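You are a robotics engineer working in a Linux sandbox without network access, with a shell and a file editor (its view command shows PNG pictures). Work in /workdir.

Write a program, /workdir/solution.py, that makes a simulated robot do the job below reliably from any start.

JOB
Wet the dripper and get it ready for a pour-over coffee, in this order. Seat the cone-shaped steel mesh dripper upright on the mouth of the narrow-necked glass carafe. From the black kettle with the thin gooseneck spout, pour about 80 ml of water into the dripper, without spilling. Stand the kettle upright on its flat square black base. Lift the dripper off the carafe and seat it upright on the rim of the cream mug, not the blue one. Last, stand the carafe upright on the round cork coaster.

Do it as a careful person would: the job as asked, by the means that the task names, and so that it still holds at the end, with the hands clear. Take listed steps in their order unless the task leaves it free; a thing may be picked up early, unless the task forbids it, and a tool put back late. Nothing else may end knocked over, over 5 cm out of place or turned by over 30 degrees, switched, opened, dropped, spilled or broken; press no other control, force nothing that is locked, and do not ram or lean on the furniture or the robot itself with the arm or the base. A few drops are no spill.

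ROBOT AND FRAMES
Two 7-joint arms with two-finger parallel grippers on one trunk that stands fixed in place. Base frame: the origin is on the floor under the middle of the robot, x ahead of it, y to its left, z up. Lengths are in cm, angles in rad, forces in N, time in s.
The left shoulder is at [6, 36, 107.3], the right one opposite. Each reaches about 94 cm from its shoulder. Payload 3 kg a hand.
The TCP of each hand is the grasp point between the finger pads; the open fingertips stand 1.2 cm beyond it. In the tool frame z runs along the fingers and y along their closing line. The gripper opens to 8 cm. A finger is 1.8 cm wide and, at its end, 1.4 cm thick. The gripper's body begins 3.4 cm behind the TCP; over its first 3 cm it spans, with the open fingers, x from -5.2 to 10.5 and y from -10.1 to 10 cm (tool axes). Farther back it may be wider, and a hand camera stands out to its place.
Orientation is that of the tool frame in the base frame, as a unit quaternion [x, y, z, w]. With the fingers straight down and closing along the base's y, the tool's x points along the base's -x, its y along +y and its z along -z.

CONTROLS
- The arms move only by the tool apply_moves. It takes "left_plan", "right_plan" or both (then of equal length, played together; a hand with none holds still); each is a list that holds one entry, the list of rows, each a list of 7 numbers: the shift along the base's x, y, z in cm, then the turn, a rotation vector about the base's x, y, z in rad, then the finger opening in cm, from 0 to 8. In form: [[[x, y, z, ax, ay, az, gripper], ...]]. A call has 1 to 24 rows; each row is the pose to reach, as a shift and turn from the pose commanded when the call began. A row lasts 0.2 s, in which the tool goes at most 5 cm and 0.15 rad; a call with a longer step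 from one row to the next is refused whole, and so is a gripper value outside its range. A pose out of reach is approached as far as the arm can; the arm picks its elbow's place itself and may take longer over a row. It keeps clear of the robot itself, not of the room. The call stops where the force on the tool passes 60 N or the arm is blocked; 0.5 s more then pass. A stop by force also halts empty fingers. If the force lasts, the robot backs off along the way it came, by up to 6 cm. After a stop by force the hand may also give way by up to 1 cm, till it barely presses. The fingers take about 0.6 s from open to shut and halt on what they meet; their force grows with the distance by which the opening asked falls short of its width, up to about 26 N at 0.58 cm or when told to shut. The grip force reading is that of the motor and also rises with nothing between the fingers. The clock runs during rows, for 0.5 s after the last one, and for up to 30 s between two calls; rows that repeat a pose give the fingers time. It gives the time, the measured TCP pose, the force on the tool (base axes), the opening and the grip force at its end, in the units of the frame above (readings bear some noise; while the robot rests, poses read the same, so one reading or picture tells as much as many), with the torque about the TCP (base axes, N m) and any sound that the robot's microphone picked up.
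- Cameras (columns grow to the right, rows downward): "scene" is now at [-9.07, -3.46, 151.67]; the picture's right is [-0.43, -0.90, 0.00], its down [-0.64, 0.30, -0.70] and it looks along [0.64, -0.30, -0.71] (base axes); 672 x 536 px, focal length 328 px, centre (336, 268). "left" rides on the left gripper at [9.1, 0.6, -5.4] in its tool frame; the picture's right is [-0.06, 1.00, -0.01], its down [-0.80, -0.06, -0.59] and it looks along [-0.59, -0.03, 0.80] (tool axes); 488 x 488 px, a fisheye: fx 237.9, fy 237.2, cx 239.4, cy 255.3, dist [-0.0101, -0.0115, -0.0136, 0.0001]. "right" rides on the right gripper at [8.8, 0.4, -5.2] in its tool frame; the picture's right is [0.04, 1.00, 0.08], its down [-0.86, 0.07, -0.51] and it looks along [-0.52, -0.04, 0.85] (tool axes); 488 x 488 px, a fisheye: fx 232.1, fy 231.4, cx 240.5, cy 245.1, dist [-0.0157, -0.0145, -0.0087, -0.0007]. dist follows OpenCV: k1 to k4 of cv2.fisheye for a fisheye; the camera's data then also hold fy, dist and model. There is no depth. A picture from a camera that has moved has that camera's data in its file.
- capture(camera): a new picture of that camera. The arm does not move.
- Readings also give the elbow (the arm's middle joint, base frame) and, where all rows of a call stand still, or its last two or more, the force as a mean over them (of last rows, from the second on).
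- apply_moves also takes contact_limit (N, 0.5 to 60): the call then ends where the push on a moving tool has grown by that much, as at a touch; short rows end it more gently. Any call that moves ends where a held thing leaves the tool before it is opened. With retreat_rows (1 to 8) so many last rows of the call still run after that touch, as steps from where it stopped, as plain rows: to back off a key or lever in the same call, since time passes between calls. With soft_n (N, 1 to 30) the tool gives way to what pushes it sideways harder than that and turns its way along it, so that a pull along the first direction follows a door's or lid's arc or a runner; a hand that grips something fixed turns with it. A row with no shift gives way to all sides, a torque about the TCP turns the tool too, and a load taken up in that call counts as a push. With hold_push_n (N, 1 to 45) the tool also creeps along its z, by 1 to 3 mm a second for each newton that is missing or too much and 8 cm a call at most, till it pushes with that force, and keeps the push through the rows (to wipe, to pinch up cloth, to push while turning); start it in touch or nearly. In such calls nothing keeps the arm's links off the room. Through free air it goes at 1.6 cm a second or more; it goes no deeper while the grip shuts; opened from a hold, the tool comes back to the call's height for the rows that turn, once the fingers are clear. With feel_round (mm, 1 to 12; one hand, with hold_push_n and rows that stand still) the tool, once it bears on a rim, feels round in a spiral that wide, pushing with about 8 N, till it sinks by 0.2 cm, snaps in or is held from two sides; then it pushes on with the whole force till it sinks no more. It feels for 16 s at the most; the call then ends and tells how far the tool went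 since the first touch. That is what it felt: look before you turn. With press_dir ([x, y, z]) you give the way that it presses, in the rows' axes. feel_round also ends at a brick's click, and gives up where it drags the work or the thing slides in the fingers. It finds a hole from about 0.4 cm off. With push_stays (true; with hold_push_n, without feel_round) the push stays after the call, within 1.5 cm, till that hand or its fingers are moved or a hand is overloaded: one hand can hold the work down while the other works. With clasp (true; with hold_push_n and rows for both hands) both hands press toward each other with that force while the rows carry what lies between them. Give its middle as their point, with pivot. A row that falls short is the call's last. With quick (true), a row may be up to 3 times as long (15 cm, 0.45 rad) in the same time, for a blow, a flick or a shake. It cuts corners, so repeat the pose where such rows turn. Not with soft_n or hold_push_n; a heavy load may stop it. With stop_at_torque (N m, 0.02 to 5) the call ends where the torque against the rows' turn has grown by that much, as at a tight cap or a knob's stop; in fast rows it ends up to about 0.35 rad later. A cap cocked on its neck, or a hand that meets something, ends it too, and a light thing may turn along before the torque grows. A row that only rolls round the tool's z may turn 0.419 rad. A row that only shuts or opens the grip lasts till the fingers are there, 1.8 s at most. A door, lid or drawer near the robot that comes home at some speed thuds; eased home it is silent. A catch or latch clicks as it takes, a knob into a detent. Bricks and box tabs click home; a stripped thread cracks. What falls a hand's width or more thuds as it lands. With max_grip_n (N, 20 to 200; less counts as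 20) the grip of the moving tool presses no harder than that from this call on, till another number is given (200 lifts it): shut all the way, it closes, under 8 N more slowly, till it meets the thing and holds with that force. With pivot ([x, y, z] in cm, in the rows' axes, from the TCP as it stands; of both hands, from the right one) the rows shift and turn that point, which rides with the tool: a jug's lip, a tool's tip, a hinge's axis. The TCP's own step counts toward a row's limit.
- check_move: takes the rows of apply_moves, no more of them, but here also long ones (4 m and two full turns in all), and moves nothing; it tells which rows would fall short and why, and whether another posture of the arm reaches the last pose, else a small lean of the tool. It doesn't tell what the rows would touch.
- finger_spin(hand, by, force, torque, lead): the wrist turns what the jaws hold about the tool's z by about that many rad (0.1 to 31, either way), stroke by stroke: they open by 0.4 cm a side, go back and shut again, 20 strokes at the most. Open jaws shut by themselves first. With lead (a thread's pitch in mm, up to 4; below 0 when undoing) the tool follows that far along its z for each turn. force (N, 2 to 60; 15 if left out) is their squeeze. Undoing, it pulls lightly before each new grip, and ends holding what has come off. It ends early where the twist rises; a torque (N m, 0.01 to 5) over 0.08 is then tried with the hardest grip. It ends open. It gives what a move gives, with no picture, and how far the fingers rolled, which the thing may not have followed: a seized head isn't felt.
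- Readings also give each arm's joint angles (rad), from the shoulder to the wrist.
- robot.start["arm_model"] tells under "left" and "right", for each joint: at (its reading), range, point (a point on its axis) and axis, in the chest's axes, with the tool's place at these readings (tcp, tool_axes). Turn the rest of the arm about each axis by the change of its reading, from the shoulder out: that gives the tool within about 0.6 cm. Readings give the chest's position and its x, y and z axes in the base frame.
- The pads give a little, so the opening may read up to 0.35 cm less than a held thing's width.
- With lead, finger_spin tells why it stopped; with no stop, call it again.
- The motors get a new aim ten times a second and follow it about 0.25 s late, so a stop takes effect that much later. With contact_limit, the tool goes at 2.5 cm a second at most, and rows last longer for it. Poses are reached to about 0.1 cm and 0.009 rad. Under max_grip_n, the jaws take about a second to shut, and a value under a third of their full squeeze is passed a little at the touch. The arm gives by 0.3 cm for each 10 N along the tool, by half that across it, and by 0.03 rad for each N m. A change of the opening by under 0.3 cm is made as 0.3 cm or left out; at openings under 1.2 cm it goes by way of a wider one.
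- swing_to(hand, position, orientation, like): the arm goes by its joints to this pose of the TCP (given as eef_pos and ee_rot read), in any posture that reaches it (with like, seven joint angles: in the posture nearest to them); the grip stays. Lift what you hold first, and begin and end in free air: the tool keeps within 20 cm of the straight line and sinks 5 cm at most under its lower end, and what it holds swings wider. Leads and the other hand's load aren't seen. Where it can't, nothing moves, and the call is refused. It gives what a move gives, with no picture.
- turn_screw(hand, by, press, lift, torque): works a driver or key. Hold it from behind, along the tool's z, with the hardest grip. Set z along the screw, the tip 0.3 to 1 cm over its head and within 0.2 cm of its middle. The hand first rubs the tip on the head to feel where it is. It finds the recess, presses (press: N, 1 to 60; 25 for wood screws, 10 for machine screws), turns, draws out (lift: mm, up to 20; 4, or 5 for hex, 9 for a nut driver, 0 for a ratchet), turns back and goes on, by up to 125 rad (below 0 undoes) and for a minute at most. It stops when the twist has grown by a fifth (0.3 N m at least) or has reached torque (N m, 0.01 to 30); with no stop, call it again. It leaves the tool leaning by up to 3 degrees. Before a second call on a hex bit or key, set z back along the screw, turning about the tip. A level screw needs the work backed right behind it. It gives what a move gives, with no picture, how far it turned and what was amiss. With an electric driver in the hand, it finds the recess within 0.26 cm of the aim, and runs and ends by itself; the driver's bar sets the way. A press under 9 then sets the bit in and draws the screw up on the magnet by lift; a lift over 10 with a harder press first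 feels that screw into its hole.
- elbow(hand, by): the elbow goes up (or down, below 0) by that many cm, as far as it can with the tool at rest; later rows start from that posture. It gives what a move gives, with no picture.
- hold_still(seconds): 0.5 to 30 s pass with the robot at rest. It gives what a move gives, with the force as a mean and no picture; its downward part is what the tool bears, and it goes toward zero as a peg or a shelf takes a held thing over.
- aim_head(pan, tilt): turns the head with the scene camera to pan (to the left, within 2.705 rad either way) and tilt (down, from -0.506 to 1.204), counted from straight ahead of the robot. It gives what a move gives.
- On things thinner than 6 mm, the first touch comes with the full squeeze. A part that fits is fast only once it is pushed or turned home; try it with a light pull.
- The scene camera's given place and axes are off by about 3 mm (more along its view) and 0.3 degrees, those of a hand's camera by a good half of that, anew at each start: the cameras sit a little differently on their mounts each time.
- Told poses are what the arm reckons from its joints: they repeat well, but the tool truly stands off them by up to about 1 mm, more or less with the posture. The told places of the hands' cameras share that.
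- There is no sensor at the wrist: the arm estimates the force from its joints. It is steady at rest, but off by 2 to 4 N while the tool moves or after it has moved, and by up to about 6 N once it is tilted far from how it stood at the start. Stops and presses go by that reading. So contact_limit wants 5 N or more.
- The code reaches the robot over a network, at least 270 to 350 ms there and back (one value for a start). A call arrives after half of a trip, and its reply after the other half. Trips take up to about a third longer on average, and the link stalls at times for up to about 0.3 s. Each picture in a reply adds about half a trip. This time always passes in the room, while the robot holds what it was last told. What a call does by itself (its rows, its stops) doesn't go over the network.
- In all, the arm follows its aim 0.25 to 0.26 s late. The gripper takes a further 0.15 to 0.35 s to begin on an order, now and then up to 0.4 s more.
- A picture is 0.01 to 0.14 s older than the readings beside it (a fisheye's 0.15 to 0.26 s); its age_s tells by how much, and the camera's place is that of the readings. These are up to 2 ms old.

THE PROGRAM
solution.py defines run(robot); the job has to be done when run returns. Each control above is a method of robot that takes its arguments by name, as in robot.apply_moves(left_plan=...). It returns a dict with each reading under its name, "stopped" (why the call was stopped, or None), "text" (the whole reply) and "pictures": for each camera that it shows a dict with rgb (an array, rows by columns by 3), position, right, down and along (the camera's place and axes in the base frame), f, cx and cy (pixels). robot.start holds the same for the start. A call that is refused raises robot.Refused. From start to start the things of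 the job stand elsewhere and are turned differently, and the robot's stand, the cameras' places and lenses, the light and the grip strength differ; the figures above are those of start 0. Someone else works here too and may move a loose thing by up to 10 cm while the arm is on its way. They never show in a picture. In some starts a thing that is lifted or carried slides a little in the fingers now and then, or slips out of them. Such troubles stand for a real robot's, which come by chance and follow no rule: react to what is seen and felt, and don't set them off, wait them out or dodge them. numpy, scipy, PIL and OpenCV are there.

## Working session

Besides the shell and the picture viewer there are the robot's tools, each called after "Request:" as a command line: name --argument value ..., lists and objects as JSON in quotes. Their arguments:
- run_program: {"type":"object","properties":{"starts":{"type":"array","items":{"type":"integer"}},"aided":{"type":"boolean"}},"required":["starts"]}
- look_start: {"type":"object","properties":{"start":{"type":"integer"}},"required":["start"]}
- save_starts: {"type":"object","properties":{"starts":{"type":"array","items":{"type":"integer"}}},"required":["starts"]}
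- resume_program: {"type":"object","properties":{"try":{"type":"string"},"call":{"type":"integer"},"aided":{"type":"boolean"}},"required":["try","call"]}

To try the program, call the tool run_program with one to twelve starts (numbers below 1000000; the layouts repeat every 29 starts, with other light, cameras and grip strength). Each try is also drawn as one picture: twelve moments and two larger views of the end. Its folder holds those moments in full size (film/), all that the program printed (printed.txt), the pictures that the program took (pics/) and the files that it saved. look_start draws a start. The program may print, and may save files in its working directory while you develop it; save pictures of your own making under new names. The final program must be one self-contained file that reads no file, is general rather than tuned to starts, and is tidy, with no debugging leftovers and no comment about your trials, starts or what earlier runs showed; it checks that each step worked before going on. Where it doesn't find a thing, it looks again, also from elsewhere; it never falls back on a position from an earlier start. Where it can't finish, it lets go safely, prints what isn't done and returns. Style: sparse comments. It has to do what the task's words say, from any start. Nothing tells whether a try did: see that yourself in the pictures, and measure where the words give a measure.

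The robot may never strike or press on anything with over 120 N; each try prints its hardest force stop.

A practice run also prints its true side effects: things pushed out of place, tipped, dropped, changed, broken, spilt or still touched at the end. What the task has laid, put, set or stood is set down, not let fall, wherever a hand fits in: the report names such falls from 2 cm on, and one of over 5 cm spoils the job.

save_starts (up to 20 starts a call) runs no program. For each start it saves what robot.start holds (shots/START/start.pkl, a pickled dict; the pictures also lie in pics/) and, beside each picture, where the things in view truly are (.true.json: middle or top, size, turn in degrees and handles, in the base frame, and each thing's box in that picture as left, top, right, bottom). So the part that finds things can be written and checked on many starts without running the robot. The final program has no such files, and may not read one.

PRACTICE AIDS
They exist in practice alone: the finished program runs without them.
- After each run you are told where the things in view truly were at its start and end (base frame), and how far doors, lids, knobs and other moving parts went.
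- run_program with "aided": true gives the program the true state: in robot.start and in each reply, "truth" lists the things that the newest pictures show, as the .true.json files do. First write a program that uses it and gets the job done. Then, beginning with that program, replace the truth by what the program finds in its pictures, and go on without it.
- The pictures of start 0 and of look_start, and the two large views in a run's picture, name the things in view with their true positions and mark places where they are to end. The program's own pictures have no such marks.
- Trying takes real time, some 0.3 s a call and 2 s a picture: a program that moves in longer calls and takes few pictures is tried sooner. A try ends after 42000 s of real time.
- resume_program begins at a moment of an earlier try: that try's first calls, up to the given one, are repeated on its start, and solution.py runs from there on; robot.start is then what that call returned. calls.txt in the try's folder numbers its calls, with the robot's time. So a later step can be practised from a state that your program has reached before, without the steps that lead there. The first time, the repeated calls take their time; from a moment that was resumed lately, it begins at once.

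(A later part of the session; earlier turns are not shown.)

```bash
cd /workdir && cat mk.sh && wc -l p1_vision.py p2_arm.py p3_job.py hooks.py dev.py && cat p3_job.py
```

```text
#!/bin/bash
cd /workdir
if [ "$1" = final ]; then cat p1_vision.py p2_arm.py p3_job.py > solution.py
elif [ -n "$1" ]; then cat p1_vision.py p2_arm.py "$@" dev.py > solution.py
else cat p1_vision.py p2_arm.py p3_job.py hooks.py dev.py > solution.py; fi
python -m py_compile solution.py
  650 p1_vision.py
  131 p2_arm.py
  638 p3_job.py
   45 hooks.py
   44 dev.py
 1508 total


# ---------------------------------------------------------------- the job

POUR_ML, POUR_SHORT_ML = 80.0, 6.0
STIRRED_CM, UNDER_WAY_ML = 0.27, 8.5
LOOKOUT_Z = 118.0
LEFT_REST, RIGHT_REST = np.array([32.0, 50.0, 122.0]), np.array([42.0, -40.0, 120.0])
# Heights over the table at which the hand, or the foot of what it carries, passes over the clutter.
HAND_CLEAR = 33.0
CARRY_CLEAR = {"dripper": 29.5, "kettle": 14.5, "carafe": 3.0}
OPENING = {"dripper": 3.0, "kettle": 5.0, "carafe": 8.0}
RIM_BEAD = 0.13
SEAT_TOLERANCE = {"carafe": 0.3, "mug": 0.35, "base": 0.6, "coaster": 1.2}
KETTLE_GRIP_PITCH = rad(78)
DRIPPER_SAG, KETTLE_SAG = [0, -0.03, -0.05, rad(-2.7), 0, 0], rad(12)


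def far_reach(points, place):
    """How far these points go past a thing, into room that may be taken by something tall."""
    return max(0.0, (points[..., 0] - place[0]).max() - 4.0)


def crowding(points, things, wanted):
    return max(0.0, wanted - clearance(points, things))


class Job:
    def __init__(self, robot):
        self.hand, self.watcher = Arm(robot, "right"), Arm(robot, "left")
        self.table = None
        self.things = {}
        self.hold = None
        self.poured = 0.0
        self.base_stayed = False

    def others(self, name):
        return [thing for thing in self.things.values() if thing.name != name]

    def travel(self, pos, rot, clear=None, **pace):
        """Up, across and down to a pose."""
        hand = self.hand
        clear = self.table + HAND_CLEAR if clear is None else clear
        if hand.pos[2] < clear - 0.5:
            hand.move(at_height(hand.pos, clear), **pace)
        hand.move(at_height(pos, max(clear, pos[2])), rot, **pace)
        if pos[2] < clear:
            hand.move(pos, rot, **pace)

    def rest_watcher(self):
        if np.linalg.norm(self.watcher.pos - LEFT_REST) > 2:
            self.watcher.try_move(at_height(self.watcher.pos, min(self.watcher.pos[2] + 10, LEFT_REST[2])))
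            self.watcher.move(LEFT_REST, hand_pose(0))

    # ------------------------------------------------------------ looking

    def look_from(self, poses):
        views = []
        for pos, rot in poses:
            if self.hand.pos[2] < pos[2] - 2:
                self.hand.try_move(at_height(self.hand.pos, pos[2]))
            self.hand.try_move(self.hand.within_reach(pos, rot), rot)
            views.append(self.hand.look())
        return views

    def sweep(self, x, z, backward=False, yaw=0.0):
        row = np.linspace([x + 4, -62, z], [x - 4, 8, z], 4)
        return self.look_from((pos, hand_pose(yaw)) for pos in (row[::-1] if backward else row))

    def second_sweep(self):
        z = self.table + HAND_CLEAR + 6
        return self.sweep(38, z, yaw=0.5) + self.sweep(54, z, backward=True, yaw=-0.4)

    def close_views(self, place, yaw=0.0):
        over = at_height(place, max(self.table + HAND_CLEAR, place[2] + 15)) + 2 * heading(yaw)
        return self.look_from((over + side * heading(yaw + np.pi / 2), hand_pose(yaw)) for side in (-6, 6))

    def survey(self):
        self.rest_watcher()
        self.hand.mount, self.things = np.zeros(6), {}
        views = self.sweep(42, LOOKOUT_Z)
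        self.table = table_height(views)
        views += self.sweep(60, self.table + HAND_CLEAR + 1, backward=True)
        things = {name: find(views, name, WORK_AREA, [self.table]) for name in SHAPES}
        if not all(things.values()):
            views += self.second_sweep()
            things = {name: thing or find(views, name, WORK_AREA, [self.table]) for name, thing in things.items()}
        for name, thing in things.items():
            if thing is None:
                raise Trouble(f"the {name} is not to be seen")

        middle = at_height(np.mean([things[name].top for name in ("carafe", "mug", "coaster")], 0),
                           self.table + HAND_CLEAR + 2)
        rots = hand_pose(0, rad(62)), rim_pinch(rad(130)), hand_pose(rad(70)), hand_pose(rad(150))
        views += self.look_from((middle - 12 * at_height(rot.apply(UP), 0), rot) for rot in rots)
        self.hand.mount = calibrate(views, [thing for name, thing in things.items() if name != "base"])
        self.table = things["coaster"].top[2] - SHAPES["coaster"].height
        for thing in things.values():
            thing.height = thing.top[2] - self.table
        self.things = things
        return True

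    def search(self, name, views, area):
        """Seeks a thing that was seen before, on the table and on what it may stand on."""
        old, coaster = self.things[name], self.things["coaster"]
        supports = {"dripper": ["carafe", "mug"], "kettle": ["base"]}.get(name, [])
        thing = find(views, name, area, [self.table] + [self.things[support].top[2] for support in supports], old)
        if name == "carafe" and (thing is None or apart(thing.top, coaster.top) < coaster.radius):
            return find(views, name, around(coaster.top, 9), [coaster.top[2]], old)
        return thing

    def sight(self, name, views):
        """Finds a thing in these pictures, at or near where it was, and notes its place."""
        old = self.things[name]
        thing = confirm(views, old) or self.search(name, views, around(old.top, 16 + old.radius))
        if thing is not None:
            self.things[name] = thing
        return thing

    def locate(self, name):
        """Looks for a thing from above, then from another side, then all over the table."""
        for yaw in (0.0, rad(90)):
            views = self.close_views(self.things[name].top, yaw)
            thing = self.sight(name, views)
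            if thing is not None:
                if name in HANDLES:
                    note_if_raised(views, thing)
                    thing.yaw = handle_yaw(views, thing, before=thing)
                return thing
        thing = self.search(name, self.second_sweep(), WORK_AREA)
        if thing is None:
            raise Trouble(f"the {name} is not to be seen standing upright")
        self.things[name] = thing
        return thing

    def still_there(self, name):
        thing = confirm([self.hand.look()], self.things[name])
        if thing is None:
            raise Trouble(f"the {name} is no longer where it was")
        return thing

    def off_seat(self, name, support):
        """How far a thing stands from the middle of its support, in tolerances; infinite if it is not on it."""
        foot, seat = self.locate(name).foot, self.things[support]
        if abs(foot[2] - seat.top[2]) > min(0.6, seat.height / 2):
            return np.inf
        if name == "dripper" and apart(foot, seat.top) > seat.radius:
            seat.top = at_height(foot, seat.top[2])
        return apart(foot, seat.top) / SEAT_TOLERANCE[support]

    def place(self, name, support, take, put):
        """Carries a thing onto its support until it is seen to stand there well."""
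        if self.hold is None and self.off_seat(name, support) < 1.7:
            return True
        for allowed in (1.0, 1.3, 1.7):
            if self.hold is None:
                take()
            put()
            if self.off_seat(name, support) < allowed:
                return True
        return False

    # ------------------------------------------------------------ holding and letting go

    def release(self, foot):
        """Opens the fingers on a thing that stands, notes where, and draws the hand out."""
        hand, thing = self.hand, self.hold.thing
        thing.top, thing.yaw = foot + thing.height * UP, bearing(self.hold.rot.apply([1, 0, 0]))
        self.things[thing.name], self.hold = thing, None
        hand.grip(OPENING[thing.name])
        hand.move(hand.pos - 6 * hand.ahead, step=1)

    def put_back(self):
        """Sets what the hand holds down where it came from."""
        hand, thing = self.hand, self.hold.thing
        if thing.name == "kettle" and self.bears_kettle():
            self.bring_kettle_back(thing.yaw)
            self.lower_kettle(thing.foot, thing.yaw)
        elif thing.name == "dripper" and hand.width > 0.08:
            self.carry_dripper(thing.foot + 2 * UP, thing.yaw)
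            self.lower_dripper(thing.foot, thing.yaw)
        elif thing.name == "carafe" and hand.width > 3:
            self.carry_carafe(thing.foot, hand.rot)
            self.lower_carafe(thing.foot)
        self.hold = None

    def let_go(self):
        """Empties the hand and takes both hands out of the way."""
        hand = self.hand
        if self.hold is not None:
            self.put_back()
        if hand.opening < 3:
            hand.grip(np.clip(hand.width + 3, 3, 8))
        if self.table is not None and hand.pos[2] < self.table + HAND_CLEAR - 1:
            hand.try_move(hand.pos - 4 * hand.ahead, step=1)
            above = at_height(hand.pos, self.table + HAND_CLEAR + 2)
            if not hand.try_move(above, step=2):
                hand.move(hand.within_reach(above, hand.rot), step=2)
        self.rest_watcher()
        hand.unwind(RIGHT_REST, hand_pose(0))

    # ------------------------------------------------------------ dripper

    def pinch_pose(self, top, side):
        rot = rim_pinch(side)
        return top + 0.952 * self.things["dripper"].radius * heading(side) + 1.15 * rot.apply(UP), rot

    def pinch_sides(self, dripper, seat):
        """The sides on which the hand takes up and sets down the dripper."""
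        others = self.others("dripper")
        seated = copy(dripper)
        seated.top = seat.top + dripper.height * UP
        if seat.name == "carafe":
            shun, later = self.pour_heading() + np.pi, others
        else:
            carafe = copy(self.things["carafe"])
            carafe.top = self.things["coaster"].top + carafe.height * UP
            shun, later = bearing(carafe.top + self.things["carafe"].top - 2 * seat.top), others + [carafe]

        def hand_cost(top, side):
            pos, rot = self.pinch_pose(top, side)
            points = pos + rot.apply(hand_points(3))
            back = pos - 6 * rot.apply(UP)
            strain = max(self.hand.strain(p, rot) for p in (pos, back, at_height(back, self.table + HAND_CLEAR)))
            return 5 * crowding(points, others, 2.5) + 3 * strain + far_reach(points, top) + 0.5 * abs(side - np.pi)

        def handle_cost(yaw):
            points = seated.points(HANDLES["dripper"], yaw)
            return (5 * crowding(points, [thing for thing in later if thing is not seat], 3) + far_reach(points, seat.top)
                    + 8 * max(0, rad(100) - abs(wrap(yaw - shun))))

        sides = rad(np.arange(90, 271, 10))
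        take = {side: hand_cost(dripper.top, side) for side in sides if abs(wrap(side - dripper.yaw)) > rad(38)}
        put = {side: hand_cost(seated.top, side) for side in sides}
        return min(product(take, put), key=lambda s: take[s[0]] + put[s[1]] + handle_cost(dripper.yaw + s[1] - s[0]))

    def check_dripper(self):
        """Sees how the dripper sits in the fingers, and gives the picture."""
        if self.hand.width < 0.08:
            raise Trouble("the dripper is not in the fingers")
        view = self.hand.look()
        slide, share = self.hold.measure(view, rad([0, -8, 8, -16, 16, -26, 26]), (14, 9, 5, 3))
        unmoved = self.hold.measure(view, [0], (6, 4, 3))[1]
        if share > max(0.6, unmoved + 0.1) and self.hold.shift_of(np.zeros(3), slide) > 0.6:
            self.hold.slide(slide)
        return view

    def take_dripper(self, support):
        hand = self.hand
        side = self.pinch_sides(self.things["dripper"], self.things[support])[0]
        pos, rot = self.pinch_pose(self.things["dripper"].top, side)
        hand.opening = OPENING["dripper"]
        self.travel(pos - 5 * rot.apply(UP), rot)
        dripper = self.still_there("dripper")
        hand.approach(*self.pinch_pose(dripper.top, side))
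        hand.grip(0)
        if not 0.08 < hand.width < 1.0:
            raise Trouble("the fingers missed the dripper's wall")
        self.hold = Hold(hand, dripper, DRIPPER_SAG)
        hand.move(hand.pos + 2 * UP, step=0.5)
        self.check_dripper()

    def carry_dripper(self, foot, yaw):
        pos, rot = self.hold.hand_for(foot, spin(yaw))
        near = apart(self.hold.in_base(np.zeros(3)), foot) < 2 and (rot * self.hand.rot.inv()).magnitude() < 0.5
        if near:
            self.hand.move(pos, rot, step=2.5)
        else:
            self.travel(pos, rot, self.table + CARRY_CLEAR["dripper"] + pos[2] - foot[2], step=2.5)

    def look_past_dripper(self, place, yaw):
        """Two pictures from right over a place, with the dripper held off to one side."""
        over = at_height(place, self.table + CARRY_CLEAR["dripper"] + 0.5)
        pos, rot = self.hold.hand_for(over, spin(yaw))
        out = at_height(pos + rot.apply(CAMERA) - over, 0)
        views = []
        for side in (-0.3, 0.3):
            self.carry_dripper(over - out + side * np.cross(UP, out), yaw)
            views.append(self.hold.hide_in(self.hand.look()))
        return views

    def lower_dripper(self, foot, yaw):
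        self.hand.move(*self.hold.hand_for(foot + 0.8 * UP, spin(yaw)), step=0.6, turn=0.05)
        for _ in range(2):
            self.hand.try_move(*self.hold.hand_for(foot, spin(yaw)), step=0.15, contact_limit=8)
            if np.linalg.norm(self.hold.in_base(np.zeros(3)) - foot) < 0.6:
                return self.release(foot)
        raise Trouble("the dripper met something on its way down")

    def put_dripper(self, support):
        hand, hold = self.hand, self.hold
        take, put = self.pinch_sides(self.things["dripper"], self.things[support])
        yaw = hold.thing.yaw + put - take
        tried = np.full(3, np.inf)
        for _ in range(4):
            aim = self.things[support].top
            seat = self.sight(support, self.look_past_dripper(aim, yaw))
            if seat is None:
                break
            if apart(seat.top, aim) > 2:
                continue
            self.check_dripper()
            # The last stretch comes in from the robot's side, clear of what may overhang the far side.
            near = seat.top + [-2.5, 0, 3]
            self.carry_dripper(near, yaw)
            hand.move(*hold.hand_for(seat.top + 2 * UP, spin(yaw)), step=1.5)
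            if stands_as_noted(self.check_dripper(), seat) or apart(seat.top, tried) < 0.5:
                return self.lower_dripper(seat.top + RIM_BEAD * UP, yaw)
            hand.move(*hold.hand_for(near, spin(yaw)), step=1.5)
            tried = seat.top
        self.put_back()
        self.locate(support)

    def dripper_on(self, support):
< truncated lines 328-340 >
...d against the palm."""
        hand, kettle = self.hand, self.locate("kettle")
        pos, rot = kettle.points((-7.9, 13.45))[0] - 1.7 * UP, hand_pose(kettle.yaw, KETTLE_GRIP_PITCH)
        hand.opening = OPENING["kettle"]
        self.travel(pos - 7 * rot.apply(UP) + 5 * UP, rot)
        self.still_there("kettle")
        hand.move(pos - 5 * rot.apply(UP), rot)
        for deeper in (0.0, 0.4, 0.8, 1.2):
            hand.approach(pos + deeper * rot.apply(UP), rot)
            hand.grip(0)
            if hand.width < 0.8:
                break
            hand.grip(OPENING["kettle"])
        else:
            raise Trouble("the fingers did not shut round the kettle's handle")
        pivot = hand.to_tool(hand.pos + UP)
        self.hold = Hold(hand, kettle, np.r_[deeper * UP, 0, KETTLE_SAG, 0], pivot)
        hand.move(*self.hold.hand_for(kettle.foot + 2 * UP, spin(kettle.yaw)), step=0.4, turn=0.03, point=pivot)
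        if not self.bears_kettle():
            raise Trouble("the kettle did not come up with the hand")
        hand.move(*self.hold.hand_for(at_height(kettle.foot, self.table + CARRY_CLEAR["kettle"]), spin(kettle.yaw)), step=1)

    def bring_kettle_back(self, yaw):
        """Holds the kettle over the place that it came from, and sees how it hangs in the hand."""
        hand, hold = self.hand, self.hold
        self.level_kettle()
        self.rest_watcher()
        over = at_height(hold.thing.foot, self.table + CARRY_CLEAR["kettle"])
        hand.move(hand.pos + max(0.0, over[2] - hold.in_base(np.zeros(3))[2]) * UP, step=1)
        hand.move(*hold.hand_for(over, spin(yaw)), step=2, turn=0.06, point=hold.foot)
        fresh = copy(hold)
        fresh.reset()
        view = fresh.hide_in(hand.look(), [KETTLE_GRIP])
        slide, share = fresh.measure(view, rad(np.arange(-6, 21, 2)), (5, 3, 2), faintest=0.7)
        if share > 0.55:
            hold.reset()
            hold.slide(slide)

    def lower_kettle(self, foot, yaw):
        """Feels the kettle's socket over the base's plug, sets it down, and only then loosens the hold."""
        hand, hold = self.hand, self.hold

        def bring(ahead, aside, up):
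            pose = hold.hand_for(foot + spin(yaw).apply([ahead, aside, up]), spin(yaw))
            hand.try_move(*pose, step=0.4, turn=0.06, point=hold.foot, contact_limit=22)
            return hand.force[2]

        # It comes in from the spout's side, clear of the dial on the base's near corner.
        hand.move(*hold.hand_for(foot + 3 * UP + 0.5 * heading(yaw), spin(yaw)), step=1, turn=0.06, point=hold.foot)
        for offset in ((0.1, 0), (0.55, 0), (0.1, 0.5), (0.1, -0.5), (-0.3, 0), (0.1, 0)):
            hanging = bring(*offset, 1.2)
            if bring(*offset, 0.3) < hanging + 6:
                break
        bring(*offset, -0.35)
        stand = hold.in_base(np.zeros(3))
        if np.linalg.norm(stand - foot) > 1.2:
            raise Trouble("the kettle met something on its way down")
        loose = hand_pose(yaw, KETTLE_GRIP_PITCH)
        pos = hand.to_base(hold.pivot) - 0.1 * UP - loose.apply(hold.pivot)
        hand.try_move(pos, loose, turn=0.03, point=hold.pivot, contact_limit=22)
        self.release(at_height(stand, foot[2]))

    def put_kettle(self):
        hand, hold, base = self.hand, self.hold, self.things["base"]
        yaw = bearing(base.top - hand.shoulder) + rad(15)
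        self.bring_kettle_back(yaw)
        hand.move(*hold.hand_for(base.top + 10 * UP, spin(yaw)), step=2)
        seen = confirm([hold.hide_in(hand.look(), [KETTLE_BODY, KETTLE_GRIP])], base)
        if seen or self.base_stayed:
            return self.lower_kettle((base.top + (seen or base).top) / 2, yaw)
        self.put_back()
        self.base_stayed = apart(self.locate_base().top, base.top) < 0.5

    def locate_base(self):
        top = self.things["base"].top
        views = self.close_views(top - [14, 0, 0])
        self.things["base"] = find(views, "base", around(top, 24), [self.table]) or self.locate("base")
        return self.things["base"]

    def kettle_on_base(self):
        return self.place("kettle", "base", self.take_kettle, self.put_kettle)

    # ------------------------------------------------------------ pouring

    def pour_heading(self):
        way = bearing(self.things["carafe"].top - self.things["kettle"].top)
        return way - np.clip(wrap(way - rad(85)), -0.6, 0.6)

    def watch_poses(self):
        """Poses of the left hand that show the water and the spout from the side, the best first."""
        def hemmed_in(eye):
            return max(0.0, 23 - apart(eye, self.hand.shoulder), 22 - eye[0])

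        carafe = self.things["carafe"]
        ranked = []
        for side in rad(np.arange(100, 201, 5)):
            rot = hand_pose(side + np.pi, rad(46))
            eye = min((carafe.foot + away * heading(side) + 24 * UP for away in (25, 24, 23, 22)), key=hemmed_in)
            pos = eye - rot.apply(CAMERA)
            sight = np.linspace(carafe.foot + 1.5 * UP + 3.8 * heading(side + np.pi + np.linspace(-1, 1, 5)), eye, 30)
            cost = (crowding(sight, [self.things["mug"]], 1.5) + self.watcher.strain(pos, rot)
                    + hemmed_in(eye) + abs(wrap(side - self.pour_heading() - rad(65))))
            ranked.append((cost, pos, rot))
        return [pose[1:] for pose in sorted(ranked, key=lambda pose: pose[0])]

    def post_watcher(self):
        """Brings the left camera to where it sees the dripper in its place and the water's edge."""
        for pos, rot in self.watch_poses()[:9:4]:
            if apart(self.watcher.pos, pos) > 3:
                self.watcher.try_move(at_height(self.watcher.pos, max(self.watcher.pos[2], pos[2] + 8)))
                self.watcher.try_move(pos + 8 * UP, rot)
            self.watcher.try_move(pos, rot)
            view = self.watcher.look()
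            if stands_as_noted(view, self.things["dripper"]) and Gauge([view], self.things["carafe"], self.poured).contrast > 8:
                return
        raise Trouble("the left camera does not see the carafe with the dripper on it")

    def kettle_tilt(self):
        return -np.arcsin(self.hold.rot.apply([1, 0, 0])[2])

    def aim_spout(self, tilt, back=0.0):
        """Tilts the kettle about its spout's tip, which comes lower over the dripper as the tilt grows."""
        yaw, upright = self.pour_heading(), ramp(tilt, rad(22), 0)
        tip = self.things["dripper"].top + (3.0 + 2.0 * upright) * UP - (1.5 + 1.8 * upright + back) * heading(yaw)
        pose = self.hold.hand_for(tip, spin(yaw) * spin(tilt, [0, 1, 0]), SPOUT_TIP)
        self.hand.move(*pose, step=2, turn=0.05, point=self.hold.in_tool(SPOUT_TIP))

    def watch_kettle(self):
        """Takes a picture with the left camera and follows any slide of the kettle in the hand."""
        view = self.watcher.look()
        slide, share = self.hold.measure(view, [0], (4, 2.5, 2))
        if share < 0.6:
            slide, share = self.hold.measure(view, rad(np.arange(-8, 17, 2)), (4, 2.5, 2))
        if share < 0.4:
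            raise Trouble("the kettle is not to be seen in the hand")
        slid = self.hold.shift_of(SPOUT_TIP, slide) > 0.6
        if slid:
            self.hold.slide(slide)
        return view, slid

    def level_kettle(self):
        """Raises the spout out of the dripper and brings the kettle upright."""
        hand, hold = self.hand, self.hold
        tip, yaw = hold.in_base(SPOUT_TIP), bearing(hold.rot.apply([1, 0, 0]))
        if apart(tip, self.things["dripper"].top) < 8:
            tip = at_height(tip, self.things["dripper"].top[2] + 6)
            for back, tilt in ((1, min(self.kettle_tilt(), rad(15))), (8, 0)):
                pose = hold.hand_for(tip - back * heading(yaw), spin(yaw) * spin(tilt, [0, 1, 0]), SPOUT_TIP)
                hand.move(*pose, step=2, turn=0.06, point=hold.in_tool(SPOUT_TIP))

    def run_water(self, gauge, tilt):
        """Tilts on until a thin stream runs, keeps it up to the mark and stops it. Gives the last tilt."""
        levels = [self.poured]
        mark = POUR_ML + STIRRED_CM * gauge.area - min(UNDER_WAY_ML, (POUR_ML - self.poured) / 2)
        onset = None
        while levels[-1] < mark:
            span = 5 if levels[-1] < mark - 20 else 9
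            stalled = len(levels) >= span and np.polyfit(range(span), levels[-span:], 1)[0] < 1.1
            if onset is None or stalled:
                tilt += rad(1.0 if onset is None else 0.7)
                if tilt > (rad(58) if onset is None else onset + rad(8)):
                    raise Trouble("the water in the carafe does not rise")
                self.aim_spout(tilt)
                levels = []
            view, slid = self.watch_kettle()
            if slid:
                self.aim_spout(tilt)
            levels.append(gauge.read(view))
            if onset is None and levels[-1] > self.poured + 7:
                onset = tilt
            if onset is not None:
                self.poured = max(self.poured, levels[-1] - STIRRED_CM * gauge.area)
        self.aim_spout(tilt - rad(5.5))
        return tilt

    def settled_water(self, gauge):
        levels = []
        while len(levels) < 3 or np.ptp(levels[-3:]) > 2 and len(levels) < 12:
            self.hand.rest(2)
            levels.append(gauge.read(self.watcher.look()))
        return np.median(levels[-3:])

    def pour(self):
        if self.poured > POUR_ML - POUR_SHORT_ML:
            return True
        if not self.dripper_on("carafe"):
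            return False
        self.locate_base()
        self.take_kettle()
        self.post_watcher()
        self.aim_spout(0, back=5)
        self.watch_kettle()
        tilt = rad(10)
        self.aim_spout(tilt)
        views = [self.watch_kettle()[0] for _ in range(3)]
        if not any(stands_as_noted(view, self.things["dripper"]) for view in views):
            raise Trouble("the dripper is no longer under the spout")
        gauge = Gauge(views, self.things["carafe"], self.poured)
        for _ in range(3):
            tilt = self.run_water(gauge, tilt) - rad(3)
            self.poured = self.settled_water(gauge)
            if self.poured > POUR_ML - POUR_SHORT_ML:
                print(f"Poured about {self.poured:.0f} ml.")
                self.level_kettle()
                return True
        raise Trouble("too little water has come into the carafe")

    # ------------------------------------------------------------ carafe

    def carafe_grip(self, foot):
        """The pose in which the hand holds the neck from above with most room, were the carafe to stand there."""
        pos = foot + (self.things["carafe"].height - 2.1) * UP

        def cost(yaw):
            points = pos + hand_pose(yaw).apply(hand_points(8))
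            return (5 * crowding(points, self.others("carafe"), 2) + 0.3 * abs(yaw - rad(45))
                    + far_reach(points, foot) * ramp(np.sin(2 * yaw), 0.5, -0.2))

        return pos, hand_pose(min(rad(np.arange(-60, 171, 10)), key=cost))

    def carry_carafe(self, foot, rot):
        """Carries the carafe low over the table round the other things, or else over them."""
        hand, hold, others = self.hand, self.hold, self.others("carafe")
        start = hold.in_base(np.zeros(3))
        low = self.table + CARRY_CLEAR["carafe"]
        a, b = at_height(start, low), at_height(foot, low)
        body = np.concatenate([circle(z * UP, r, n=16)[0] for r, z in ((4.1, 0), (4.1, 5), (4.0, 9), (2.8, 13))]) * hold.scale

        def room(*stops):
            return clearance(np.linspace(stops[:-1], stops[1:], 12)[..., None, :] + body, others)

        wanted = min(2.0, room(a, a) - 0.1, room(b, b) - 0.1)
        detours = sorted(level_grid(around((a + b) / 2, 14), low, 2).reshape(-1, 3), key=lambda p: apart(p, a) + apart(p, b))
        via = next((p for p in detours if room(a, p, b) >= wanted), None)
        stops = [a, via, b] if via is not None else [a + 17 * UP, b + 17 * UP, b]
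        turned = [hand.rot] + [rot] * (len(stops) - 1)
        for stop, rot in zip(stops, turned):
            hand.move(stop - rot.apply(hold.foot), rot, step=1.5, turn=0.1)

    def lower_carafe(self, foot):
        hand = self.hand
        pos = foot - hand.rot.apply(self.hold.foot)
        for _ in range(4):
            touched = not hand.try_move(pos - 0.5 * UP, step=0.15, contact_limit=7)
            if not touched or hand.pos[2] < pos[2] + 0.3 or hand.force[2] > 5:
                break
        self.release(foot)

    def take_carafe(self):
        hand = self.hand
        if apart(self.things["carafe"].top, self.things["coaster"].top) > 5:
            self.locate("coaster")
        pos, rot = self.carafe_grip(self.things["carafe"].foot)
        hand.opening = OPENING["carafe"]
        self.travel(pos + 7.5 * UP, rot)
        carafe = self.still_there("carafe")
        hand.move(at_height(carafe.top, pos[2] + 4.5), rot)
        hand.approach(at_height(carafe.top, pos[2]), rot)
        hand.grip(0)
        if not 1.3 < hand.width / carafe.radius < 2.1:
            raise Trouble("the fingers missed the carafe's neck")
        self.hold = Hold(hand, carafe)
        hand.move(hand.pos + 1.5 * UP, step=0.5)

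    def put_carafe(self):
        for _ in range(3):
            aim = self.things["coaster"].top
            self.carry_carafe(aim, self.carafe_grip(aim)[1])
            if self.hand.width < 3:
                raise Trouble("the carafe is not in the fingers")
            coaster = self.sight("coaster", [self.hold.hide_in(self.hand.look())])
            if coaster is None:
                break
            if apart(coaster.top, aim) < 0.6:
                return self.lower_carafe(aim + 0.1 * UP)
        self.put_back()

    def carafe_on_coaster(self):
        return self.place("carafe", "coaster", self.take_carafe, self.put_carafe)

    def finish(self):
        done = self.kettle_on_base() and self.dripper_on("mug") and self.carafe_on_coaster()
        self.let_go()
        return done


def run(robot):
    job = Job(robot)
    steps = [("find the things", job.survey),
             ("seat the dripper on the carafe", lambda: job.dripper_on("carafe")),
             ("pour the water", job.pour),
             ("stand the kettle on its base", job.kettle_on_base),
             ("seat the dripper on the cream mug", lambda: job.dripper_on("mug")),
             ("stand the carafe on the coaster", job.carafe_on_coaster),
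             ("see that everything still stands", job.finish)]

    def attempt(name, action):
        try:
            return action()
        except (Trouble, robot.Refused) as trouble:
            print(f"Trying to {name}: {trouble}.")
            return False

    for k, (name, step) in enumerate(steps):
        for _ in range(4):
            if attempt(name, step):
                break
            attempt("let go", job.let_go)
        else:
            print("Not done: " + "; ".join(name for name, _ in steps[k:]) + ".")
            return
    print("Done.")
```

```bash
cd /workdir && sed -n 325,343p p3_job.py; cat p2_arm.py; cat hooks.py dev.py
```

```text
    def take_kettle(self):
        """Shuts the fingers under the handle's top bar, so that the kettle hangs caged against the palm."""
        hand, kettle = self.hand, self.locate("kettle")
        pos, rot = kettle.points((-7.9, 13.45))[0] - 1.7 * UP, hand_pose(kettle.yaw, KETTLE_GRIP_PITCH)
        hand.opening = OPENING["kettle"]
        self.travel(pos - 7 * rot.apply(UP) + 5 * UP, rot)
        self.still_there("kettle")
        hand.move(pos - 5 * rot.apply(UP), rot)
        for deeper in (0.0, 0.4, 0.8, 1.2):
            hand.approach(pos + deeper * rot.apply(UP), rot)
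            hand.grip(0)
            if hand.width < 0.8:
                break
            hand.grip(OPENING["kettle"])
        else:
            raise Trouble("the fingers did not shut round the kettle's handle")
        pivot = hand.to_tool(hand.pos + UP)
        self.hold = Hold(hand, kettle, np.r_[deeper * UP, 0, KETTLE_SAG, 0], pivot)


# ---------------------------------------------------------------- arms

UPPER_ARM, FOREARM = 32.7, 39.3
CAMERA = np.array([9.0, 0.5, -5.3])


class Trouble(Exception):
    """A step that cannot be finished."""


def spin(angle, axis=UP):
    return Rot.from_rotvec(angle * np.asarray(axis, float))


def hand_pose(yaw, pitch=np.pi / 2):
    """Fingers toward yaw and pitch below level, closing on a level line; the camera trails them."""
    z, y = heading(yaw) * np.cos(pitch) - UP * np.sin(pitch), heading(yaw + np.pi / 2)
    return Rot.from_matrix(np.c_[np.cross(y, z), y, z])


def rim_pinch(side):
    """Fingers along the dripper's wall, on the side that faces this way."""
    return spin(WALL_SLOPE, heading(side + np.pi / 2)) * hand_pose(side - np.pi / 2)


def hand_points(opening):
    """Points on the outside of the gripper, its camera and its fingers, in the tool frame."""
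    body = [(x, y, -3.4) for x in (-3, 2.5) for y in np.linspace(-10, 10, 9)]
    camera = [(x, y, -3.4) for x in (-5.2, 5, 8, 11) for y in (-3, 0, 3)]
    fingers = [(x, side * (opening / 2 + out), z) for x in (-1, 1) for side in (-1, 1) for out, z in ((1.4, 1.2), (2.7, -1.5))]
    return np.array(body + camera + fingers)


class Arm:
    def __init__(self, robot, side):
        self.robot, self.side = robot, side
        self.shoulder = np.array([6.0, 36.0 if side == "left" else -36.0, 107.3])
        self.mid_yaw = rad(-60 if side == "left" else 60)
        self.mount = np.zeros(6)
        self.opening = 8.0
        self.first_joints = list(map(float, robot.start[f"{side}_joint angles"]))
        self.read(robot.start)

    def read(self, reply):
        self.pos = np.array(reply[f"{self.side}_eef_pos"], float)
        self.rot = Rot.from_quat(reply[f"{self.side}_ee_rot"])
        self.width = reply[f"{self.side}_gripper_width"]
        self.force = np.array(reply[f"{self.side}_wrist_force"], float)
        self.stopped = reply.get("stopped")

    @property
    def ahead(self):
        return self.rot.apply(UP)

    def to_tool(self, points):
        return self.rot.inv().apply(points - self.pos)

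    def to_base(self, points):
        return self.pos + self.rot.apply(points)

    def strain(self, pos, rot):
        """By how much a pose is too near or too far for the arm, or bends its wrist back too far."""
        along = rot.apply(UP)
        flange = pos - 21 * along - self.shoulder
        wrist = flange - 8.8 * unit(flange - (flange @ along) * along)
        stretch, out = np.linalg.norm(wrist), heading(bearing(wrist))
        fold = np.arccos(np.clip((FOREARM ** 2 + stretch ** 2 - UPPER_ARM ** 2) / (2 * FOREARM * stretch), -1, 1))
        bend = np.arctan2(-wrist[2], wrist @ out) + fold - np.arctan2(-along[2], along @ out)
        return max(0.0, 24 - stretch, stretch - 69, 20 * (bend - 0.1))

    def within_reach(self, pos, rot):
        out = heading(bearing(pos - self.shoulder))
        return pos + min(range(-30, 21), key=lambda k: 100 * self.strain(pos + k * out, rot) + abs(k)) * out

    def _yaw(self, rot):
        return wrap(bearing(rot.apply([0, 1, 0])) - np.pi / 2 - self.mid_yaw)

    def _rows(self, poses):
        rows = [[*(pos - self.pos), *(rot * self.rot.inv()).as_rotvec(), self.opening] for pos, rot in poses]
        return {f"{self.side}_plan": [np.array(rows).tolist()]}

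    def _path(self, pos, rot, step, turn, point):
        """Poses that take a point of the tool along a line, turning the way that the wrist allows."""
        yaw = self._yaw(rot) - self._yaw(self.rot)
        lean = (spin(-yaw) * rot * self.rot.inv()).as_rotvec()
        start, end = self.to_base(point), pos + rot.apply(point)
        angle = abs(yaw) + np.linalg.norm(lean)
        length = np.linalg.norm(end - start) + angle * np.linalg.norm(point)
        shares = np.linspace(0, 1, 2 + int(max(length / step, angle / turn)))[1:]
        rots = [spin(t * yaw) * spin(t, lean) * self.rot for t in shares]
        return [(start + t * (end - start) - r.apply(point), r) for t, r in zip(shares, rots)]

    def try_move(self, pos, rot=None, step=4.0, turn=0.13, point=np.zeros(3), **options):
        """Moves to a pose and tells whether the hand got there unhindered."""
        rot = self.rot if rot is None else rot
        poses = self._path(pos, rot, step, turn, point)
        for k in range(0, len(poses), 24):
            part = poses[k:k + 24]
            self.read(self.robot.apply_moves(**self._rows(part), **options))
            miss, twist = np.linalg.norm(part[-1][0] - self.pos), (part[-1][1] * self.rot.inv()).magnitude()
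            if self.stopped or miss > 0.8 or twist > 0.06:
                return False
        return True

    def move(self, pos, rot=None, **options):
        if not self.try_move(pos, rot, **options):
            raise Trouble(f"the {self.side} hand could not get to {np.round(pos)} ({self.stopped or 'out of reach'})")

    def approach(self, pos, rot):
        """Goes slowly into a grip. The force reading drifts, so it takes a second touch to give up."""
        if not self.try_move(pos, rot, step=0.5, contact_limit=8):
            self.move(pos, rot, step=0.3, contact_limit=8)

    def unwind(self, pos, rot):
        """Goes to a pose in free air, in a posture like the first."""
        self.try_move(pos, rot)
        self.read(self.robot.swing_to(hand=self.side, position=pos.tolist(), orientation=rot.as_quat().tolist(),
                                      like=self.first_joints))

    def grip(self, opening):
        self.opening = float(opening)
        self.read(self.robot.apply_moves(**self._rows([(self.pos, self.rot)] * 4)))

    def rest(self, seconds):
        self.read(self.robot.hold_still(seconds=seconds))

    def look(self):
        picture = self.robot.capture(camera=self.side)["pictures"][self.side]
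        return View(picture, self.pos, self.rot, self.width, self.mount)


# ================= dev hooks
_TN={'dripper':'mesh coffee dripper','kettle':'gooseneck kettle','carafe':'glass carafe'}
def _hook(owner,name,after=None,tag=False):
    f=owner[name] if isinstance(owner,dict) else getattr(owner,name)
    def g(*a,**k):
        old=REC.tag
        if tag: REC.tag=' '.join([name]+[x for x in a if isinstance(x,str)])
        try: r=f(*a,**k)
        except Trouble as e:
            if not hasattr(e,'seen'): e.seen=1; dbg('TROUBLE',name,e)
            raise
        finally: REC.tag=old
        if after: after(r,*a)
        return r
    owner.__setitem__(name,g) if isinstance(owner,dict) else setattr(owner,name,g)
def _e(t): return 'None' if t is None else '%s q%.2f'%((t.top-true_top(REC.T,t.name)) if REC.T else t.top,t.quality)
def _note(**k): REC.log[-1].update(k)
def _meas(r,h,*a):
    n=h.thing.name; c=copy(h); c.slide(r[0]); t=REC.now.get(_TN[n]); m=np.array([1.4,0,7.35] if n=='kettle' else [1.8,0,3.7]); sh=h.shift_of(SPOUT_TIP*(n=='kettle'),r[0])
    _note(hold=(h.foot,h.turn.as_quat(),h.scale,h.pivot),share=r[1])
    if n=='dripper' or REC.tag[:5]=='bring' or sh>.6 or r[1]<.6: dbg('held',n,r[0][:3],np.degrees(r[0][3:]).round(1),r[1],'shift',sh,*(['err',h.in_base(m)-t['centre'],'fit',c.in_base(m)-t['centre'],t['tilt']] if t else []))
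_lv=[]
def _conf(r,v,t):
    if r is None: dbg('UNCONFIRMED',t.name,_e(t),'' if t.name=='base' else _e(fit_ring(v,t.name,t.top,t.radius,True)))
def _water(r,j,*a): dbg('water',np.degrees(r),' '.join('%.0f'%x for x in _lv)); _lv.clear()
_hook(globals(),'confirm',_conf)
_hook(globals(),'stands_as_noted',lambda r,*a: r or dbg('NOT AS NOTED'))
_J=[]
_hook(Job,'__init__',lambda r,j,_:_J.append(j))
def _looked(r,a):
    j=_J[0]; h=j.hold; _note(mount=a.mount,things={n:dict(vars(t)) for n,t in j.things.items()},table=j.table,held=h and (h.foot,h.turn.as_quat(),h.scale,h.pivot))
_hook(Arm,'look',_looked)
_hook(Job,'survey',lambda r,j:dbg('survey',j.table,*['%s %s %s'%(n[:3],_e(t),t.scale) for n,t in j.things.items()]),True)
_hook(Job,'locate',lambda r,j,n:dbg('locate',n,_e(r),'yaw %.0f'%np.degrees(r.yaw)),True)
_hook(Job,'still_there',lambda r,j,n:dbg('still',n,_e(r)),True)
_hook(Job,'sight',lambda r,j,n,v:REC.tag[:3]=='put' and dbg('sight',n,_e(r)))
_hook(Job,'off_seat',lambda r,j,n,s:dbg('SEAT',n,s,r*SEAT_TOLERANCE[s],'true',(true_top(REC.T,n)-true_top(REC.T,s))[:2]))
_hook(Job,'pinch_sides',lambda r,j,d,s:dbg('sides',np.degrees([*r,d.yaw,wrap(d.yaw+r[1]-r[0])]).round()))
_hook(Job,'run_water',_water,True)
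_hook(Job,'settled_water',lambda r,j,g:(dbg('POURED',r,np.round(_lv),'gauge',g.start,g.softness,g.contrast),_lv.clear()),True)
_hook(Gauge,'read',lambda r,*a:_lv.append(r))
_hook(Hold,'measure',_meas)
for _n in('check_dripper','post_watcher','pour','take_carafe','put_carafe','take_dripper','put_dripper','look_past_dripper','take_kettle','bring_kettle_back','put_kettle','let_go'): _hook(Job,_n,None,True)


# ================= dev wrapper
import pickle as _pk, traceback as _tb
_lines=[]
def dbg(*a):
    _lines.append('#%d %.0fs '%(REC.n,REC.t)+' '.join(('%.2f'%x if isinstance(x,(float,np.floating)) else str(x)) for x in a))
np.set_printoptions(precision=2,suppress=True,linewidth=200)
class Rec:
    def __init__(s,r):
        s._r=r; s.start=r.start; s.Refused=r.Refused; s.log=[]; s.T={}; s.n=0; s.t=0; s.last=r.start; s.tag=''; s.calls=[]; s.upd(r.start)
    def upd(s,rep):
        s.now={t['name']+('_top' if 'top' in t else ''):t for t in rep.get('truth') or []}; s.T.update(s.now)
    def __getattr__(s,n):
        f=getattr(s._r,n)
        def g(**k):
            rep=f(**k); s.n+=1
            if n=='capture':
                s.upd(rep); c=k['camera']; p=dict(rep['pictures'][c]); p.update(cam=c,n=s.n,t=s.t,T=dict(s.T),now=s.now,tag=s.tag,read={a:b for a,b in s.last.items() if a not in('pictures','truth','arm_model','text')}); s.log.append(p)
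            elif 't' in rep:
                s.t=rep['t']; s.last=rep; s.calls.append((s.n,{a:b for a,b in rep.items() if a not in('pictures','truth','text')}))
                if rep.get('stopped'): dbg('stop:',str(rep['stopped'])[:90],rep['right_wrist_force'])
                for a in rep:
                    if 'sound' in a or 'hear' in a: dbg(a,rep[a])
            return rep
        return g
def true_top(T,name):
    try:
        s=T['gooseneck kettle']['size'][0]/30.7
        if name=='dripper':
            d=T['mesh coffee dripper']; return np.array(d['centre'])-1.8*s*heading(rad(d['yaw']))+UP*3.55*s
        if name=='kettle':
            k=T['gooseneck kettle']; return np.array(k['centre'])+1.4*s*heading(rad(k['yaw']))+UP*7.35*s
        return np.array(T[dict(carafe='carafe mouth_top',mug='cream mug rim_top',coaster='coaster_top',base='kettle base_top')[name]]['top'])-UP*(0 if name=='base' else .13)
    except KeyError: return np.full(3,np.nan)
_run=run
def run(robot):
    global REC
    REC=Rec(robot)
    try: _run(REC)
    except Exception: _tb.print_exc(file=__import__('sys').stdout)
    for p in REC.log: p['rgb']=cv2.imencode('.png',np.asarray(p['rgb']))[1]
    _pk.dump(REC.log,open('log.pkl','wb')); _pk.dump(REC.calls,open('calls.pkl','wb'))
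    open('log.txt','w').write('\n'.join(_lines)+'\n')
```

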